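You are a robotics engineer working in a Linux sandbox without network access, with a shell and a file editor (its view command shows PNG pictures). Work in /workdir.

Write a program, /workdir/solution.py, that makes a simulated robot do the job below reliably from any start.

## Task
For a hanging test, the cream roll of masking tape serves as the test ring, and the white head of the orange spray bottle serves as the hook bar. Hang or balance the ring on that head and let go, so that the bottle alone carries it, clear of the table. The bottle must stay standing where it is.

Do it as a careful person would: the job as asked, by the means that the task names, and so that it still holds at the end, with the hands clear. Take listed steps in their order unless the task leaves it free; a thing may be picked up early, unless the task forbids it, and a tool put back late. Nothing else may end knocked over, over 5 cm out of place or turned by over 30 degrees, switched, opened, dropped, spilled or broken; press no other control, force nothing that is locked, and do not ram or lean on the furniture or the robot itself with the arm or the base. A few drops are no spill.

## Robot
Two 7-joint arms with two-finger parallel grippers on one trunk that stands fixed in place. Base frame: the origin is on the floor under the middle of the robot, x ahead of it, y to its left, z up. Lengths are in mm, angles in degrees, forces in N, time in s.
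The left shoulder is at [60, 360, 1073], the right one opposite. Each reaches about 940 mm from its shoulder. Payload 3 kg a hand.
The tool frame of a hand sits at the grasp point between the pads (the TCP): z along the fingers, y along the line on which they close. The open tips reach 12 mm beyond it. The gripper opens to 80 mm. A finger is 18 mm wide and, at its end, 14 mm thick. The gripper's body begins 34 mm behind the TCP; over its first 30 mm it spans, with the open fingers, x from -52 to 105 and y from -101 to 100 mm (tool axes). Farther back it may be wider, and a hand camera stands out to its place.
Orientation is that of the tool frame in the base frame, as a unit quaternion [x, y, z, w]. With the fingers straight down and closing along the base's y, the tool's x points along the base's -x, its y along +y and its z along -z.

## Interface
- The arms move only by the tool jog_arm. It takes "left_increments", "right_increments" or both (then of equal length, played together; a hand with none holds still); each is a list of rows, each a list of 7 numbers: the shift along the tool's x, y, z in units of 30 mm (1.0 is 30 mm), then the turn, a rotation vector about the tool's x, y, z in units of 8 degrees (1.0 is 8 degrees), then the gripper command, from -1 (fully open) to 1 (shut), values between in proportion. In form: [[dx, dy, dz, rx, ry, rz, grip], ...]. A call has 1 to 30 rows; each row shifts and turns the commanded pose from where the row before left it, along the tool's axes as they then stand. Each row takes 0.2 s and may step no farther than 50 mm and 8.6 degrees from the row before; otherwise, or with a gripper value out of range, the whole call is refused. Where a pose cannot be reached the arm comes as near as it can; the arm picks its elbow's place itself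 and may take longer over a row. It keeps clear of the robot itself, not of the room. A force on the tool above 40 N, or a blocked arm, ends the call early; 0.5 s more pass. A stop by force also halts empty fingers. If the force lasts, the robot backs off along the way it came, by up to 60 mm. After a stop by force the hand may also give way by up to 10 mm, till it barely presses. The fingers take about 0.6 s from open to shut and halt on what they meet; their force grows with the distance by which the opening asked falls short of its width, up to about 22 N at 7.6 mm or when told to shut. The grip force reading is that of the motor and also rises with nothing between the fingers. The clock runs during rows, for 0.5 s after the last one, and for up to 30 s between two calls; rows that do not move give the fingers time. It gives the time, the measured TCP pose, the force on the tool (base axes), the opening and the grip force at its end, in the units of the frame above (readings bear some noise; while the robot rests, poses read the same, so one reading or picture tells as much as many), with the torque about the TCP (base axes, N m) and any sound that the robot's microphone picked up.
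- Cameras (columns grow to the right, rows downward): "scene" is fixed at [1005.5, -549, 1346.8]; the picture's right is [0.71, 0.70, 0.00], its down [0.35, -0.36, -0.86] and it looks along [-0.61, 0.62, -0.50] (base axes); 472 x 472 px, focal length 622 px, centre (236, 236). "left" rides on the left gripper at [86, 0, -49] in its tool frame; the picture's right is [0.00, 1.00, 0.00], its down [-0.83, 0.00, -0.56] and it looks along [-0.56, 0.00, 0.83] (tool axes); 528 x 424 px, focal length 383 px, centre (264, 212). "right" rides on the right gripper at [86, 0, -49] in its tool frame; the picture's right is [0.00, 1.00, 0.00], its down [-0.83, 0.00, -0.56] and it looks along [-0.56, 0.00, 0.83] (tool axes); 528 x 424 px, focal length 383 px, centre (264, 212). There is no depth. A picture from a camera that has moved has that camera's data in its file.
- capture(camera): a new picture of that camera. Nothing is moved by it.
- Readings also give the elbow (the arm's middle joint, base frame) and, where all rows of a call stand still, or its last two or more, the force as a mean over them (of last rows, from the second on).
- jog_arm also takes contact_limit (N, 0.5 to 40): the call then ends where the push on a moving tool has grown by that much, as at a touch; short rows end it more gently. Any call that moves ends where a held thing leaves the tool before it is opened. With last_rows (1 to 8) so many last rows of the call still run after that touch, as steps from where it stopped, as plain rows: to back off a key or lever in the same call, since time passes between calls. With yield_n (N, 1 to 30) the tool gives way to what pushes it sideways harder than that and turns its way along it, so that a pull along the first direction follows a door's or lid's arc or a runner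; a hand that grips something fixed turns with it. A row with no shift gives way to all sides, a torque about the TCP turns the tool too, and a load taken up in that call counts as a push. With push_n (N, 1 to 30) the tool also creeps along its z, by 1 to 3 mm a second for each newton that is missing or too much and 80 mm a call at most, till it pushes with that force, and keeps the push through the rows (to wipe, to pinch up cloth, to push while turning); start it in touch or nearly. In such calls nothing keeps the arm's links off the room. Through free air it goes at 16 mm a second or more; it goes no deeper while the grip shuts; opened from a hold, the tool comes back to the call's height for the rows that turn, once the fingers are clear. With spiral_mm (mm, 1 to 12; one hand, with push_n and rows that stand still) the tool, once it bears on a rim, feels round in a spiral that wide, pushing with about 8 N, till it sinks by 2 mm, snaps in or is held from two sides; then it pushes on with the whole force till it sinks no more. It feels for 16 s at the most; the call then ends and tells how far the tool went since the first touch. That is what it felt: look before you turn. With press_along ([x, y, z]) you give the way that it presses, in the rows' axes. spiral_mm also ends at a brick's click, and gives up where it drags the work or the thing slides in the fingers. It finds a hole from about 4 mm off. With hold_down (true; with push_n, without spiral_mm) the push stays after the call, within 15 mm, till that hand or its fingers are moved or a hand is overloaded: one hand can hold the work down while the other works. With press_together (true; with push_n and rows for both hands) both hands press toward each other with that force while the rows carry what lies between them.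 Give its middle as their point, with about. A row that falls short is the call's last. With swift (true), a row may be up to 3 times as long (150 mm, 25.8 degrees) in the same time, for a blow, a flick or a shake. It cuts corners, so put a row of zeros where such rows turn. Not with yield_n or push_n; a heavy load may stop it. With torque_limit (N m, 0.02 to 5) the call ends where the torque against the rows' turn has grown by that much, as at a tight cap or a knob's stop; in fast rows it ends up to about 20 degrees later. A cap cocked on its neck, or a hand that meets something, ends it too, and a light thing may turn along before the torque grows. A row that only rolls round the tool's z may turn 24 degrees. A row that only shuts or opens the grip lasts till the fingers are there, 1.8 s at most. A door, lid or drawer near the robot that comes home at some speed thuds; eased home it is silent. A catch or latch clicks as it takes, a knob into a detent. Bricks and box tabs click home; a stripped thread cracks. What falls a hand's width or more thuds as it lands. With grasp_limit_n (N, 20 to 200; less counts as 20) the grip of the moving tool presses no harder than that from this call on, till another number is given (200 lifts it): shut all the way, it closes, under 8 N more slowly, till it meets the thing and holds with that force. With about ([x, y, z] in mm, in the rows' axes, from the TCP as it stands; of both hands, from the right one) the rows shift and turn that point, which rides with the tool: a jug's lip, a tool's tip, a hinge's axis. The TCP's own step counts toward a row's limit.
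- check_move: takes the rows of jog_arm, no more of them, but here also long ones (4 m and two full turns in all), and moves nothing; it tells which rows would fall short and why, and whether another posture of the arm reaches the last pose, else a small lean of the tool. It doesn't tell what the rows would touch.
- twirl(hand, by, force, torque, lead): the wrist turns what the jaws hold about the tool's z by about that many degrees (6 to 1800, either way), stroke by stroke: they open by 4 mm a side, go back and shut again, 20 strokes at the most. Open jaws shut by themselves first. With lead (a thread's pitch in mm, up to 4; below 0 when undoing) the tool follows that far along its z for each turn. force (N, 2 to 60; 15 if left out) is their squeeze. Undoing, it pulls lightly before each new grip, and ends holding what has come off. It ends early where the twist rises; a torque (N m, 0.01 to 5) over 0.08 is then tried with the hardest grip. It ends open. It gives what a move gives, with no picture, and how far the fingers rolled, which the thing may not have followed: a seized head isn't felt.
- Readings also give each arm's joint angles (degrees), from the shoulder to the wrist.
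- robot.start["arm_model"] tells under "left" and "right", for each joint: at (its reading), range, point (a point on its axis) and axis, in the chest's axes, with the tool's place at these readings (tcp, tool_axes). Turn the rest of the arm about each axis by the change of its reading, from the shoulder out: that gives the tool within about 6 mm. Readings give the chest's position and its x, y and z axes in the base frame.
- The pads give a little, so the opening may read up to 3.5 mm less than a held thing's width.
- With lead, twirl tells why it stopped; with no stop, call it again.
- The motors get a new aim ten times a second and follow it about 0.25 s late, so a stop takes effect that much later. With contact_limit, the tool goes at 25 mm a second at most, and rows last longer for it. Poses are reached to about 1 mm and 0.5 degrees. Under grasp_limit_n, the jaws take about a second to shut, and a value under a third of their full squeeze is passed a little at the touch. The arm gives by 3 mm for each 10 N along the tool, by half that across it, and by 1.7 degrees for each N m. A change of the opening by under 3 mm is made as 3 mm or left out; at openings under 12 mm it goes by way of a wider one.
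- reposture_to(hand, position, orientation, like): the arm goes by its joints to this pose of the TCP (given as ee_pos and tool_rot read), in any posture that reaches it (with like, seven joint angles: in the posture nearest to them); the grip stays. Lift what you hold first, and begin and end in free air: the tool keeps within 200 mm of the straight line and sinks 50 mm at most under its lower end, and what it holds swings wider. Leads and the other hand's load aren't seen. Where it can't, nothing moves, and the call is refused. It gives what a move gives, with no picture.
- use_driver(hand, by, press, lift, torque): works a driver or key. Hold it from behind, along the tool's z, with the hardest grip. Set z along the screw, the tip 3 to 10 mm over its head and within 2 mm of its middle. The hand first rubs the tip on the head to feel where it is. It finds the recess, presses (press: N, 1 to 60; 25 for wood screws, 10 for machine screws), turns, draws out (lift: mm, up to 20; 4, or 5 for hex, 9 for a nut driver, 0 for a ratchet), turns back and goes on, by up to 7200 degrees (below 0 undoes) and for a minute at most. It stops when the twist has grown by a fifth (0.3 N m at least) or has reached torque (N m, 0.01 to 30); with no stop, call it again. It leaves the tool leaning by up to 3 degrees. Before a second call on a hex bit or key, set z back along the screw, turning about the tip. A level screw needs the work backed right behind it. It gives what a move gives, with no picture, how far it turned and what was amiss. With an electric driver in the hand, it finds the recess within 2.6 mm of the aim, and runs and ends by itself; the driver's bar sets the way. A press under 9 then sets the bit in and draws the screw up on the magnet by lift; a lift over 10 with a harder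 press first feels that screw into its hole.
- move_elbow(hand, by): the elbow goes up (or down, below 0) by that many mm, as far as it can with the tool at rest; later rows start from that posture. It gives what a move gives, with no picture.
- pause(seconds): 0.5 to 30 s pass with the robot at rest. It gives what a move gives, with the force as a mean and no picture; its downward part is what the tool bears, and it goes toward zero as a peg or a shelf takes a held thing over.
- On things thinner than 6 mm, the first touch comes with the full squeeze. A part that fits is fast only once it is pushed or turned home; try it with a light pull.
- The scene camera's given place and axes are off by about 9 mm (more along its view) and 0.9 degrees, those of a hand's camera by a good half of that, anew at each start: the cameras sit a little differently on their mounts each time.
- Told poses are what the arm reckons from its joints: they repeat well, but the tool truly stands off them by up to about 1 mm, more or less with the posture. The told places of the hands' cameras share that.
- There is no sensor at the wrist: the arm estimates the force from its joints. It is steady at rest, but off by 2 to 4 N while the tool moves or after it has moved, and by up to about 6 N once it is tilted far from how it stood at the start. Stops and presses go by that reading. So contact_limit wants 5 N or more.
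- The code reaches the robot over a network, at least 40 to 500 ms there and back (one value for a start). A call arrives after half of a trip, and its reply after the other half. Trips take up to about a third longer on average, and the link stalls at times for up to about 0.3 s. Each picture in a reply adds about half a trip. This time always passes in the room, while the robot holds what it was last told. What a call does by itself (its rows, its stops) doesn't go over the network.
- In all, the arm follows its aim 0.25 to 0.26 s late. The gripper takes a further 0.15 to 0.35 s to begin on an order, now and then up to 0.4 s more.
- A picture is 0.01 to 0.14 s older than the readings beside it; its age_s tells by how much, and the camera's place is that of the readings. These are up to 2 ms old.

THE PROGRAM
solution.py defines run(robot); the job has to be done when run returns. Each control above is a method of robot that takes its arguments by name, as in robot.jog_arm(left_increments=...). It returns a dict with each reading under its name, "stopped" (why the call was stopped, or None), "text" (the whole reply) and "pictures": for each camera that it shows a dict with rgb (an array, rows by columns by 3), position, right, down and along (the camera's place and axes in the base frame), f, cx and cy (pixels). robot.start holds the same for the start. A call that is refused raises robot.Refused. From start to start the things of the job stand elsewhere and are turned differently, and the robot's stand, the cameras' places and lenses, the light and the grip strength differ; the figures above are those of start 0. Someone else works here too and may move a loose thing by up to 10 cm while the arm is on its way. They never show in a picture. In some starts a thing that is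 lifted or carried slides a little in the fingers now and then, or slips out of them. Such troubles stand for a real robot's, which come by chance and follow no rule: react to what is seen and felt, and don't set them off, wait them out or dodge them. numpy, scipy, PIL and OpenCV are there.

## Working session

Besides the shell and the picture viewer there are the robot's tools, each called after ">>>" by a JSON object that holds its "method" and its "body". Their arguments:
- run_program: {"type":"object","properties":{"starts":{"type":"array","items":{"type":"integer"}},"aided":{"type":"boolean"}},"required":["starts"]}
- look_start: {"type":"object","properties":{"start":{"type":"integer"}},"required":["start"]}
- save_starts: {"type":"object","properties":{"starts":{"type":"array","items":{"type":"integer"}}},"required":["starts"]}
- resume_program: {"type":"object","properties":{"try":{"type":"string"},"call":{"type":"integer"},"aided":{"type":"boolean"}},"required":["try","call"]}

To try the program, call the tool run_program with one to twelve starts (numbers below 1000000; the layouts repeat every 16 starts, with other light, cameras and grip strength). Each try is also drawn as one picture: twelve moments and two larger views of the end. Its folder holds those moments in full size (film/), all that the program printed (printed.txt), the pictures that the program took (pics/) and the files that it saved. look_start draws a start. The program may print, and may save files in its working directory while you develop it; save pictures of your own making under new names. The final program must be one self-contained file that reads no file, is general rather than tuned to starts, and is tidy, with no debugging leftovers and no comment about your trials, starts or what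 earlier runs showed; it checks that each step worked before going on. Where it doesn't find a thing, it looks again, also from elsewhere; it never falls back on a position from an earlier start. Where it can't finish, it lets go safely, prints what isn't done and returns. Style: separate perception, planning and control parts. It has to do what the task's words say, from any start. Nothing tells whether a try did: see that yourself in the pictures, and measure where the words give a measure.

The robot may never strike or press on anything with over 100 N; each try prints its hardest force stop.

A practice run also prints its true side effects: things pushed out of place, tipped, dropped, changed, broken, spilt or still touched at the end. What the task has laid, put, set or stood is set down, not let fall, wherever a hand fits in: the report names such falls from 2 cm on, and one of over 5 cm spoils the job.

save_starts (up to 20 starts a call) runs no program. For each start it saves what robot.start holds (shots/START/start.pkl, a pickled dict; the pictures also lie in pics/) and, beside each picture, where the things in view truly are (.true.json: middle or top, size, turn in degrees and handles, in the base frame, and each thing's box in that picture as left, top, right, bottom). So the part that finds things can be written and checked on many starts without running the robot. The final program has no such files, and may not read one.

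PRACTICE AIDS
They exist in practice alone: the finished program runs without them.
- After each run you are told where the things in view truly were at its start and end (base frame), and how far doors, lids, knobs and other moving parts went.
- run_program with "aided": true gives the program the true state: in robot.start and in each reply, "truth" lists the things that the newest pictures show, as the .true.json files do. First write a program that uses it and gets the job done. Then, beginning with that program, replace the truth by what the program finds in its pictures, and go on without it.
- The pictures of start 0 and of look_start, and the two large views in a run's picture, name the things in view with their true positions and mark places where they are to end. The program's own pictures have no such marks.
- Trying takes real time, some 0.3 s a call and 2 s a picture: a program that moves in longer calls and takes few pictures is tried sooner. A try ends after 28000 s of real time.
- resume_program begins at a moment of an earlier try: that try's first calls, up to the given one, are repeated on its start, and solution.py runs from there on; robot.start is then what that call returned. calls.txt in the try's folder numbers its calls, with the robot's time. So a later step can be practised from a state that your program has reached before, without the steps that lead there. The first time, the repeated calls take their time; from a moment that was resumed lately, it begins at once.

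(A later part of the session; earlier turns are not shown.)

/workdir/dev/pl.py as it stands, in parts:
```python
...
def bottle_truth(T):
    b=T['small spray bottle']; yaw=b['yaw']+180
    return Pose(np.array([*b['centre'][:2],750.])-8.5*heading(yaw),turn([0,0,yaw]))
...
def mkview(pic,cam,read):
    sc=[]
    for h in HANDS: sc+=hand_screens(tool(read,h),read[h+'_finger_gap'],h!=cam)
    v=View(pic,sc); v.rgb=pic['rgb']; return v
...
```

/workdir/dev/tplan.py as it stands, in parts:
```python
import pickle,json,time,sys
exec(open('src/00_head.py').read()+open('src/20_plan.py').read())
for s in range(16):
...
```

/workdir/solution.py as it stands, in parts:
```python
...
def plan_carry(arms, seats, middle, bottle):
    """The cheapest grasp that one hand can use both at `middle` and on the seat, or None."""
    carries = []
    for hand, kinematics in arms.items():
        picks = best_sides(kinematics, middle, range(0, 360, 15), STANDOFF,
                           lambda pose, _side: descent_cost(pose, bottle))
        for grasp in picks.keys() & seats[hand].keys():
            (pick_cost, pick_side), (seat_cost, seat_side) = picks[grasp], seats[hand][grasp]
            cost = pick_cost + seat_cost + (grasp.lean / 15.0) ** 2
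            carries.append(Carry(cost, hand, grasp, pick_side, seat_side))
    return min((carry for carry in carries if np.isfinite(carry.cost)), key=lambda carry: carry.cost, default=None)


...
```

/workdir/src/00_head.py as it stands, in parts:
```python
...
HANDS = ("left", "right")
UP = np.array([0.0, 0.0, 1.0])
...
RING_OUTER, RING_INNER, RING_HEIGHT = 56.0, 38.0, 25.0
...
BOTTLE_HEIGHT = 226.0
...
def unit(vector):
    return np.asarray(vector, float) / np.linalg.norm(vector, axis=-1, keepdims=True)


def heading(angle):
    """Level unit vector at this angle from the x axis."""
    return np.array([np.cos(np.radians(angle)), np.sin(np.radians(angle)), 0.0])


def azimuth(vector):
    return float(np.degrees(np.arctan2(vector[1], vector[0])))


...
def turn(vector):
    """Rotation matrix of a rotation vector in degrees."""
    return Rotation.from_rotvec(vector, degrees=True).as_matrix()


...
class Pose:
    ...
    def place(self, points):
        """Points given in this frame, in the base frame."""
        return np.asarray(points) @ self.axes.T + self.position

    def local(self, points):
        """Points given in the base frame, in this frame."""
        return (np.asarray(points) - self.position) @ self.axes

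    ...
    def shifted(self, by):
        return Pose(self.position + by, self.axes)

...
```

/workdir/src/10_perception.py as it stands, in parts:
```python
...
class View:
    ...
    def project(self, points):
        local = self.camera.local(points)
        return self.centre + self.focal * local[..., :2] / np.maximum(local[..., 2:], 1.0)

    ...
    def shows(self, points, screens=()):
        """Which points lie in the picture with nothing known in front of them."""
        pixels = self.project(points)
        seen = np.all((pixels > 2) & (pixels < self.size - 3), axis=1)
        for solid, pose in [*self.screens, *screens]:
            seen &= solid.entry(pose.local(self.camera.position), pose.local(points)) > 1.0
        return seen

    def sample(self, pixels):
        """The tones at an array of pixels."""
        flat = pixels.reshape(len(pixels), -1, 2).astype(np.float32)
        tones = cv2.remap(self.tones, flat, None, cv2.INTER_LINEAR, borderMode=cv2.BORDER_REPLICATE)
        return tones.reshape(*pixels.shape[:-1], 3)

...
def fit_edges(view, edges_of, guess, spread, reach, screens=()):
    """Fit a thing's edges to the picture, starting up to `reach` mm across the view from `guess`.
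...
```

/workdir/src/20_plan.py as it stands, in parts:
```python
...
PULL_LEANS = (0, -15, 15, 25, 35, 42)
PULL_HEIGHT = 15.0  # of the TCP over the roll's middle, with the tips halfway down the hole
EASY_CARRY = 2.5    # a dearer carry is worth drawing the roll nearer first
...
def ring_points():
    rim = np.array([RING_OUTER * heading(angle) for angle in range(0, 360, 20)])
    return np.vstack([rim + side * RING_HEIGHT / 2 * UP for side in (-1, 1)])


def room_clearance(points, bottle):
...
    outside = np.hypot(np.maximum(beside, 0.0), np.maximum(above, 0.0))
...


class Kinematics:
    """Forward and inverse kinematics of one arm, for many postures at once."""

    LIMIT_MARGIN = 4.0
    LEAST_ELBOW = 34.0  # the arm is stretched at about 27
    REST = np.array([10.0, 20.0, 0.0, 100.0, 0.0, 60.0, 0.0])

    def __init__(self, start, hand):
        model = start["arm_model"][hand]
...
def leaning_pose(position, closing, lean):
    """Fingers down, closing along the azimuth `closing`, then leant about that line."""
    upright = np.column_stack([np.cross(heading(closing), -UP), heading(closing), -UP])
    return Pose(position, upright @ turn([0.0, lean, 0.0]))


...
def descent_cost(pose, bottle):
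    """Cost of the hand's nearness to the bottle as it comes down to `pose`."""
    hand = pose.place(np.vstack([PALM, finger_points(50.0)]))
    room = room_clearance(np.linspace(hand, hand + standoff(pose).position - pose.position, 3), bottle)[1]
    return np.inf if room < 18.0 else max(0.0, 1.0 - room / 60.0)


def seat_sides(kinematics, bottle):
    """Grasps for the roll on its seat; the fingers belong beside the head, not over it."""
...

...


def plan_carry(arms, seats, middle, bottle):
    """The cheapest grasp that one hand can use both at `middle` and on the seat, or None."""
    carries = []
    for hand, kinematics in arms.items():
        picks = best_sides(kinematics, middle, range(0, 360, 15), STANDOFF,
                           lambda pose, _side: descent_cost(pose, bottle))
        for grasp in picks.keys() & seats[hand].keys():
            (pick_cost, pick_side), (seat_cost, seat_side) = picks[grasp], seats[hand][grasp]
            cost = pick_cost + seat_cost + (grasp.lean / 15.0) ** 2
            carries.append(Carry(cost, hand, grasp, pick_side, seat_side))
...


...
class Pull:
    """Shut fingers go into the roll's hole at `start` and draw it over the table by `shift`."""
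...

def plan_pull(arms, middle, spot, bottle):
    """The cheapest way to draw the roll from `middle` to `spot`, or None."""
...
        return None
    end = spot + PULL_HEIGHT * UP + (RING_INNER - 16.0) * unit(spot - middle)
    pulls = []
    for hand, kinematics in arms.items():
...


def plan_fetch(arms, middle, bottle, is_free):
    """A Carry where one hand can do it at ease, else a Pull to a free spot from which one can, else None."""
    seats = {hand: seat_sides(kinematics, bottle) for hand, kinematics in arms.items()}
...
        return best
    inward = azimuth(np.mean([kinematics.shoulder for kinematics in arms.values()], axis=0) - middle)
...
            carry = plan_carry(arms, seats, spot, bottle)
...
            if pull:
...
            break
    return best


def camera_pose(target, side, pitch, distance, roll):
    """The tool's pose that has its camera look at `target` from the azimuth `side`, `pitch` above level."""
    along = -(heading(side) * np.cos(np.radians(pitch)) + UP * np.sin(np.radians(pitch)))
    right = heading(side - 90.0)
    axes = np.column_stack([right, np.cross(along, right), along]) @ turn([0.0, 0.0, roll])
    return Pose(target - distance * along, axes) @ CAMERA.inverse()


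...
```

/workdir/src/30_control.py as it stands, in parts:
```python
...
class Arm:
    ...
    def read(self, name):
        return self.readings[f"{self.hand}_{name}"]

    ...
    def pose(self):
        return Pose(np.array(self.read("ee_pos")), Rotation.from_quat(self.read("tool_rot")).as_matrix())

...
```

View /workdir/dev/a.png

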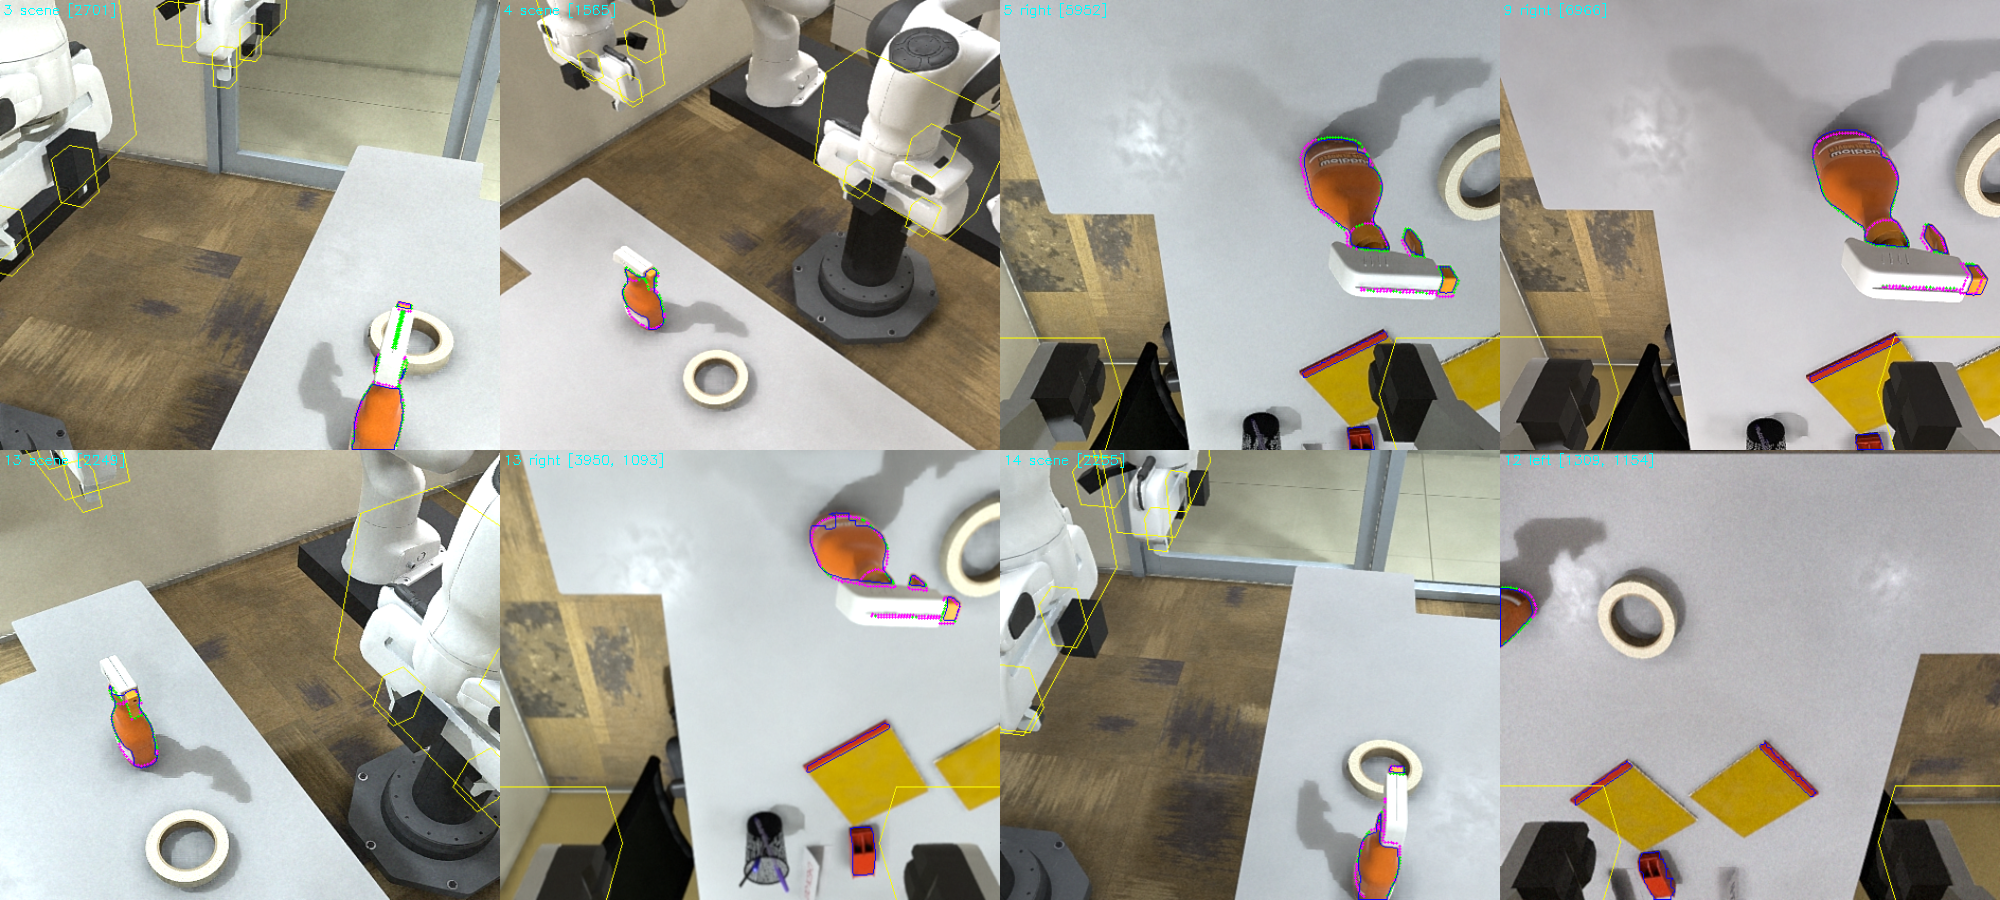

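```bash
cd /workdir && cat dev/tplan.py && python3 - <<'EOF'
s=open('src/20_plan.py').read()
a=s.index('def room_clearance'); b=s.index('class Kinematics')
s=s[:a]+'''def room_clearance(points, bottle):
    """The least distance from these points to the table, and to a hull round the bottle."""
    x, y, z = np.moveaxis(bottle.local(points), -1, 0)
    beside = np.hypot(x - np.clip(x, -17.0, np.interp(z, [110.0, 150.0], [17.0, 33.0])), y) - 27.0
    above = z - BOTTLE_HEIGHT
    outside = np.hypot(np.maximum(beside, 0.0), np.maximum(above, 0.0))
    return z.min(), (outside + np.minimum(np.maximum(beside, above), 0.0)).min()


'''+s[b:]
a=s.index('def plan_pull'); b=s.index('def camera_pose')
s=s[:a]+'''def plan_pull(arms, middle, spot, bottle):
    """The cheapest way to draw the roll from `middle` to `spot`, or None."""
    rooms = [room_clearance(place + ring_points(), bottle)[1] for place in np.linspace(middle, spot, 12)]
    if min(rooms[1:]) < min(rooms[0], 25.0):
        return None
    end = spot + PULL_HEIGHT * UP + (RING_INNER - 16.0) * unit(spot - middle)
    pulls = []
    for hand, kinematics in arms.items():
        options = []
        for facing, lean, inset in itertools.product(range(0, 360, 20), PULL_LEANS, (8.0, 19.0)):
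            position = middle + PULL_HEIGHT * UP + inset * unit((kinematics.shoulder - middle) * [1, 1, 0])
            options.append(Pull(inset / 20.0 + (lean / 40.0) ** 2, hand, leaning_pose(position, facing, lean), end - position))
        efforts = kinematics.effort([pull.start for pull in options] + [pull.start.shifted(pull.shift) for pull in options])
        for pull, effort in zip(options, efforts.reshape(2, -1).max(axis=0)):
            if np.isfinite(effort):
                nearness = max(descent_cost(pull.start.shifted(share * pull.shift), bottle) for share in np.linspace(0, 1, 4))
                pulls.append(replace(pull, cost=pull.cost + effort + nearness))
    return cheapest(pulls)


def plan_fetch(arms, middle, bottle, is_free):
    """A Carry where one hand can do it at ease, else a Pull to a free spot from which one can, else None."""
    seats = {hand: seat_sides(kinematics, bottle) for hand, kinematics in arms.items()}
    best = plan_carry(arms, seats, middle, bottle)
    least = best.cost if best else np.inf
    if least < EASY_CARRY:
        return best
    inward = azimuth(np.mean([kinematics.shoulder for kinematics in arms.values()], axis=0) - middle)
    for swings, distance in itertools.product(((0, 35, -35, 75, -75), (115, -115, 180)), (70.0, 120.0, 180.0, 260.0)):
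        for spot in filter(is_free, (middle + distance * heading(inward + swing) for swing in swings)):
            carry = plan_carry(arms, seats, spot, bottle)
            cost = carry.cost + 1.0 + distance / 200.0 if carry else np.inf
            pull = plan_pull(arms, middle, spot, bottle) if cost < least else None
            if pull:
                best, least = pull, cost
        if least < EASY_CARRY + 1.0 + distance / 200.0:
            break
    return best


'''+s[b:]
s=s.replace('''    return min((carry for carry in carries if np.isfinite(carry.cost)), key=lambda carry: carry.cost, default=None)
''','''    return cheapest(carries)
''')
s=s.replace('''def plan_carry(''','''def cheapest(plans):
    return min((plan for plan in plans if np.isfinite(plan.cost)), key=lambda plan: plan.cost, default=None)


def plan_carry(''')
open('src/20_plan.py','w').write(s)
EOF
cat > dev/tplan2.py <<'EOF'
exec(open('/workdir/dev/pl.py').read()); exec(open('/workdir/src/20_plan.py').read())
for s in map(int,sys.argv[1:]):
    d=pickle.load(open(f'shots/{s}/start.pkl','rb')); T={}
    for c in ('scene','left','right'): T.update({t['name']:t for t in json.load(open(f'shots/{s}/pics/000_{c}.true.json'))['things']})
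    B=bottle_truth(T); R=np.array(T['masking tape']['centre']); arms={h:Kinematics(d,h) for h in HANDS}
    print('start',s,'bottle',B.position)
    free=lambda p:p[0]>R[0]-200+80
    for rad in (100,150,210):
        out=f' r{rad}'
        for a in range(0,360,45):
            m=B.position+rad*heading(a)+12.5*UP; t=time.time(); p=plan_fetch(arms,m,B,free)
            out+=f" | {a}:"+('NONE' if p is None else f"{type(p).__name__[0]}{p.hand[0]} {p.cost:.1f}")+f" {time.time()-t:.0f}s"
        print(out,flush=True)
EOF
(OMP_NUM_THREADS=1 python3 dev/tplan2.py 0 1 > /tmp/a.txt & OMP_NUM_THREADS=1 python3 dev/tplan2.py 2 11 > /tmp/b.txt; wait; cat /tmp/a.txt /tmp/b.txt)
```

```text
import pickle,json,time,sys
exec(open('src/00_head.py').read()+open('src/20_plan.py').read())
for s in range(16):
    if s in (4,8,10,12,15): continue
    d=pickle.load(open(f'shots/{s}/start.pkl','rb'))
    T={t['name']:t for c in ['scene','right','left'] for t in json.load(open(f'shots/{s}/pics/000_{c}.true.json'))['things']}
    K={h:Kinematics(d,h) for h in HANDS}
    b=T['small spray bottle']['centre']; bottle=Pose(np.array([b[0],b[1]-8,750.]),turn([0,0,90.]))
    m=np.array(T['masking tape']['centre'])+[0,0,.5]
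    t0=time.time(); c=plan_fetch(K,m,bottle,lambda p:True); t1=time.time()
    if isinstance(c,Pull):
        print(s,m,'PULL',c.hand,round(c.cost,2),np.round(c.start.position-m),np.round(c.start.axes[:,2],2),np.round(c.shift),np.round(K[c.hand].solve([c.start])[0][0]),round(t1-t0,1))
        e=c.start.position+c.shift; m=e-22*unit(c.shift); m[2]=762.5; c=plan_fetch(K,m,bottle,lambda p:True)
    print(s,m,c,round(t1-t0,1))
    if c:
        q=K[c.hand].solve([c.grasp.tool_pose(m,c.pick_side),c.grasp.tool_pose(bottle.place(SEAT),c.seat_side)])[0]; print('    ',np.round(q[0]),np.round(q[1]))
        o=[h for h in HANDS if h!=c.hand][0]; t0=time.time()
        v=plan_view(K[o],bottle.place([10,0,170]),seat_views(bottle),bottle,[K[c.hand].outline(q[1])])
        if v: 
            cam=bottle.local((v@CAMERA).position)-[10,0,170]; print('     view',round(azimuth(cam)),round(90-angle_between(cam,UP)),round(np.linalg.norm(cam)),np.round(K[o].solve([v])[0][0]),round(time.time()-t0,1))
        else: print('     NO VIEW')
start 0 bottle [ 685.  -200.5  750. ]
 r100 | 0:Cr 0.8 1s | 45:Cr 1.5 1s | 90:Cr 1.2 1s | 135:Cr 1.2 1s | 180:Cr 0.7 1s | 225:Cr 0.8 1s | 270:Cr 1.3 1s | 315:Cr 0.7 1s
 r150 | 0:Cr 0.6 1s | 45:Cr 0.7 1s | 90:Cr 0.4 1s | 135:Cr 0.2 1s | 180:Cr 0.2 1s | 225:Cr 0.2 0s | 270:Cr 0.2 0s | 315:Cr 0.2 0s
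 r210 | 0:Cr 1.8 0s | 45:Cr 0.9 0s | 90:Cr 0.1 0s | 135:Cr 0.2 0s | 180:Cr 0.2 0s | 225:Cr 0.2 0s | 270:Cr 0.1 0s | 315:Cr 0.1 0s
start 1 bottle [ 885.  -150.5  750. ]
 r100 | 0:NONE 9s | 45:NONE 8s | 90:NONE 8s | 135:Cr 3.1 1s | 180:Cr 2.7 1s | 225:Cr 2.9 1s | 270:Cr 3.4 2s | 315:NONE 12s
 r150 | 0:NONE 9s | 45:NONE 11s | 90:Pl 4.3 4s | 135:Cr 2.5 1s | 180:Cr 2.5 1s | 225:Cr 2.5 1s | 270:Cr 2.6 2s | 315:NONE 10s
 r210 | 0:NONE 9s | 45:NONE 12s | 90:Pl 2.5 4s | 135:Cr 2.5 1s | 180:Cr 2.5 1s | 225:Cr 2.5 1s | 270:Cr 2.5 2s | 315:NONE 10s
start 2 bottle [785.  -50.5 750. ]
 r100 | 0:NONE 12s | 45:NONE 10s | 90:Cl 1.4 1s | 135:Cr 1.2 1s | 180:Cr 0.7 1s | 225:Cr 0.8 1s | 270:Cr 1.3 1s | 315:Cr 2.3 0s
 r150 | 0:NONE 12s | 45:NONE 11s | 90:Cl 0.8 1s | 135:Cr 0.4 1s | 180:Cr 0.1 1s | 225:Cr 0.1 1s | 270:Cr 0.3 1s | 315:Pr 3.5 3s
 r210 | 0:NONE 10s | 45:NONE 12s | 90:Cl 0.7 1s | 135:Cr 0.1 1s | 180:Cr 0.2 1s | 225:Cr 0.1 1s | 270:Cr 0.1 0s | 315:Pr 3.5 2s
start 11 bottle [ 835.  -200.5  750. ]
 r100 | 0:NONE 6s | 45:NONE 6s | 90:NONE 7s | 135:Cr 1.1 0s | 180:Cr 0.7 0s | 225:Cr 0.8 0s | 270:Cr 1.3 0s | 315:NONE 10s
 r150 | 0:NONE 7s | 45:NONE 7s | 90:Cr 1.5 0s | 135:Cr 0.2 0s | 180:Cr 0.1 0s | 225:Cr 0.2 0s | 270:Cr 0.3 0s | 315:NONE 8s
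 r210 | 0:NONE 7s | 45:NONE 7s | 90:Pl 1.4 2s | 135:Cr 0.1 0s | 180:Cr 0.1 0s | 225:Cr 0.1 1s | 270:Cr 0.2 1s | 315:NONE 9s
```

```bash
cd /workdir && cat > dev/t7.py <<'EOF'
exec(open('/workdir/dev/pl.py').read()); exec(open('/workdir/src/20_plan.py').read())
for r in sorted(glob.glob('runs/00[89]_*/log.pkl')):
    out=r[5:-8]; last=None
    for e in pickle.load(open(r,'rb')):
        c=np.array(e['truth']['masking tape']['centre'])
        if c[2]<770 and (last is None or np.linalg.norm(c-last)>8): out+=f" {e['tag']}{c[:2].astype(int)}"; last=c
    print(out)
d=pickle.load(open('shots/1/start.pkl','rb')); arms={h:Kinematics(d,h) for h in HANDS}; print(arms['left'].points[:2])
B=Pose(np.array([885,-900,750.]),turn([0,0,90]))
for y in (-300,-200,-100,0,100,200,300):
    xs=[x for x in range(880,1060,15) if plan_pull(arms,np.array([x,y,762.5]),np.array([x-100,y,762.5]),B)]
    print(y,max(xs) if xs else None)
for s in range(16):
    T={t['name']:t for c in ['scene','right','left'] for t in json.load(open(f'shots/{s}/pics/000_{c}.true.json'))['things']}; print(s,T['masking tape']['centre'][:2],end='; ')
EOF
python3 dev/t7.py
```

```text
008_start1 over[900  50] pulled[783  32]
008_start2 over[800 150] setback[881 199]
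008_start3 over[850 100] pulled[782  90] setback[773  94]
008_start5 over[750  50] setback[683 -15]
009_start10 over[750 100]
009_start11 over[850   0] pulled[816 -83] pulled[768 -39] setback[774 -49] setback[748 -30]
009_start12 over[750  50]
009_start13 over[700  50]
009_start14 over[850  50] pulled[784  40] setback[863  16] pulled[799   8]
009_start15 over[700  50] setback[619 157]
009_start17 over[900  50] pulled[784  34]
009_start4 over[800 150] setback[714 160]
009_start6 over[750 100]
009_start7 over[750 200] setback[809 154]
009_start8 over[750 100]
009_start9 over[700 150]
[[  60.   359.9 1072.9]
 [  60.   359.9 1072.9]]
-300 955
-200 955
-100 925
0 895
100 925
200 955
300 955
0 [700.0, 0.0]; 1 [900.0, 50.0]; 2 [800.0, 150.0]; 3 [850.0, 100.0]; 4 [800.0, 150.0]; 5 [750.0, 50.0]; 6 [750.0, 100.0]; 7 [750.0, 200.0]; 8 [750.0, 100.0]; 9 [700.0, 150.0]; 10 [750.0, 100.0]; 11 [850.0, 0.0]; 12 [750.0, 50.0]; 13 [700.0, 50.0]; 14 [850.0, 50.0]; 15 [700.0, 50.0]; 
```

```bash
cd /workdir && cat > dev/t8.py <<'EOF'
exec(open('/workdir/dev/pl.py').read())
rng=np.random.default_rng(1); ims=[]
for r in sorted(glob.glob('runs/00[89]_*/log.pkl')):
    for e in pickle.load(open(r,'rb')):
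        if e['tag']!='held': continue
        v=mkview(e['pic'],e['cam'],e['read']); R=Pose(np.array(e['truth']['masking tape']['centre']))
        out=r[5:-8].ljust(12)
        for d in (0,5,10,25,50):
            g=R.shifted(d*heading(rng.uniform(0,360))); t=time.time()
            f=fit_edges(v,ring_edges,g,[10,10,6,2,2,1],12)
            pts=g.place([r_*heading(a)+12.5*UP for r_ in (47,) for a in range(0,360,4)]+[56*heading(a) for a in range(0,360,4)]); pts=pts[v.shows(pts)]
            y=(v.sample(v.project(pts)[:,None])[:,0]-v.grey)[:,1] if len(pts) else np.zeros(1)
            out+=f' | d{d} s{f.support:.2f} n{len(f.found):3d} e{np.linalg.norm(f.pose.position-R.position):3.0f} c{np.mean(y>0.09):.2f}'
        print(out,round(time.time()-t,2))
EOF
python3 dev/t8.py
```

```text
008_start1   | d0 s0.55 n 34 e  4 c0.96 | d5 s0.58 n 36 e  4 c0.90 | d10 s0.29 n 31 e  9 c0.92 | d25 s0.24 n 25 e  9 c1.00 | d50 s0.01 n  1 e 42 c0.61 0.11
008_start2   | d0 s0.78 n 63 e  3 c1.00 | d5 s0.77 n 62 e  3 c1.00 | d10 s0.61 n 49 e  4 c0.87 | d25 s0.51 n 40 e  4 c0.45 | d50 s0.03 n  1 e 42 c0.88 0.03
008_start3   | d0 s0.71 n 70 e  7 c0.77 | d5 s0.71 n 70 e  7 c0.95 | d10 s0.89 n 90 e  9 c0.77 | d25 s0.17 n 15 e 18 c0.84 | d50 s0.07 n  2 e 64 c0.80 0.04
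008_start5   | d0 s0.53 n 53 e  6 c0.93 | d5 s0.53 n 53 e  6 c0.81 | d10 s0.46 n 45 e  6 c0.75 | d25 s0.06 n  6 e 10 c0.24 | d50 s0.05 n  5 e 53 c0.18 0.06
009_start10  | d0 s0.78 n 80 e  6 c1.00 | d5 s0.50 n 48 e  6 c1.00 | d10 s0.77 n 79 e  6 c0.79 | d25 s0.85 n 40 e 35 c0.47 | d50 s0.70 n 33 e 43 c0.25 0.03
009_start11  | d0 s0.95 n106 e 12 c1.00 | d5 s0.95 n106 e 12 c0.98 | d10 s0.95 n106 e 12 c0.68 | d25 s0.88 n 46 e 41 c0.77 | d50 s0.05 n  1 e 54 c0.38 0.02
009_start11  | d0 s0.59 n 62 e 10 c1.00 | d5 s0.73 n 80 e 11 c0.81 | d10 s0.23 n 21 e  5 c0.92 | d25 s0.07 n  6 e 17 c0.63 | d50 s0.02 n  1 e 51 c0.63 0.04
009_start12  | d0 s0.89 n 83 e  7 c0.76 | d5 s0.88 n 82 e  7 c0.84 | d10 s0.88 n 82 e  7 c0.37 | d25 s0.14 n 18 e 27 c0.27 | d50 s0.00 n  0 e 50 c0.29 0.01
009_start13  | d0 s0.47 n 42 e  6 c1.00 | d5 s0.46 n 41 e  6 c1.00 | d10 s0.68 n 56 e  8 c0.81 | d25 s0.67 n 54 e  8 c0.67 | d50 s0.03 n  1 e 45 c0.64 0.03
009_start14  | d0 s0.80 n 79 e  6 c1.00 | d5 s0.78 n 77 e  6 c1.00 | d10 s0.67 n 67 e  6 c0.74 | d25 s0.04 n  2 e 36 c0.64 | d50 s0.27 n 12 e 47 c0.54 0.03
009_start15  | d0 s0.62 n 64 e  5 c0.93 | d5 s0.62 n 64 e  5 c1.00 | d10 s0.54 n 56 e  6 c0.76 | d25 s0.09 n  9 e 16 c0.58 | d50 s0.07 n  5 e 46 c0.61 0.05
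009_start15  | d0 s0.75 n 76 e  6 c1.00 | d5 s0.80 n 82 e  6 c0.98 | d10 s0.81 n 83 e  6 c0.83 | d25 s0.07 n  8 e 15 c0.55 | d50 s0.00 n  0 e 47 c0.64 0.03
009_start17  | d0 s0.48 n 32 e  4 c0.88 | d5 s0.54 n 43 e  7 c0.88 | d10 s0.48 n 32 e  6 c0.88 | d25 s0.12 n  7 e 16 c0.87 | d50 s0.00 n  0 e 50 c1.00 0.01
009_start4   | d0 s0.76 n 72 e  7 c0.87 | d5 s0.48 n 45 e  6 c0.83 | d10 s0.76 n 72 e  7 c0.77 | d25 s0.02 n  1 e 32 c0.84 | d50 s0.92 n 22 e 50 c0.62 0.03
009_start6   | d0 s0.71 n 63 e 10 c0.93 | d5 s0.70 n 62 e 10 c0.58 | d10 s0.62 n 56 e  9 c1.00 | d25 s0.00 n  0 e 15 c0.17 | d50 s0.03 n  5 e 55 c0.32 0.09
009_start7   | d0 s0.80 n 75 e  8 c0.93 | d5 s0.80 n 74 e  8 c0.92 | d10 s0.80 n 74 e  8 c1.00 | d25 s0.88 n 22 e 38 c0.58 | d50 s0.84 n 21 e 43 c0.22 0.03
009_start8   | d0 s0.76 n 74 e  7 c0.93 | d5 s0.48 n 43 e  3 c0.96 | d10 s0.76 n 74 e  7 c0.90 | d25 s0.76 n 74 e  7 c0.76 | d50 s0.03 n  2 e 41 c0.45 0.03
009_start9   | d0 s0.47 n 47 e 10 c1.00 | d5 s0.47 n 47 e 10 c1.00 | d10 s0.46 n 44 e  8 c0.90 | d25 s0.16 n 13 e 17 c0.40 | d50 s0.00 n  0 e 47 c0.53 0.05
```

```bash
cd /workdir && cat runs/009_start4/printed.txt | cut -c1-260; cut -c1-260 runs/009_start4/calls.txt | head -24; ls runs/009_start4
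```

```text
[800.  150.  762.5] Carry left Grasp(flipped=True, lean=-10)
SETBACK the fingers did not find the table beside the roll's wall 10.1
[714.0, 160.0, 762.0] 0
[714.  160.  762.5] Carry left Grasp(flipped=True, lean=-10)
table [785.         -50.5        750.06858887] gap 18.8
## hover 37.6 [ 1.  2. 25.] 2 [785.0, -42.0, 862.0]
## touch True 41.2 [ 0. -1.  2.] 1 [785.0, -42.0, 862.0]
## end 49.7 [ 0. -1.  0.] 1 [785.0, -42.0, 862.0]
1 2.6 s jog_arm
2 6.1 s jog_arm
3 6.3 s capture
4 8.1 s jog_arm
5 10.1 s jog_arm
6 11.0 s jog_arm
7 13.0 s jog_arm
8 15.7 s pause
9 15.8 s capture
10 16.1 s capture
11 16.3 s capture
12 19.0 s jog_arm
13 19.1 s capture
14 20.9 s jog_arm
15 23.9 s jog_arm
16 24.8 s jog_arm
17 26.6 s jog_arm
18 27.9 s jog_arm
19 28.0 s capture
20 32.2 s jog_arm
21 37.6 s jog_arm
22 37.8 s capture
23 38.1 s capture
24 39.2 s jog_arm
calls.txt
film
film.png
log.pkl
pics
printed.txt
solution.py
```

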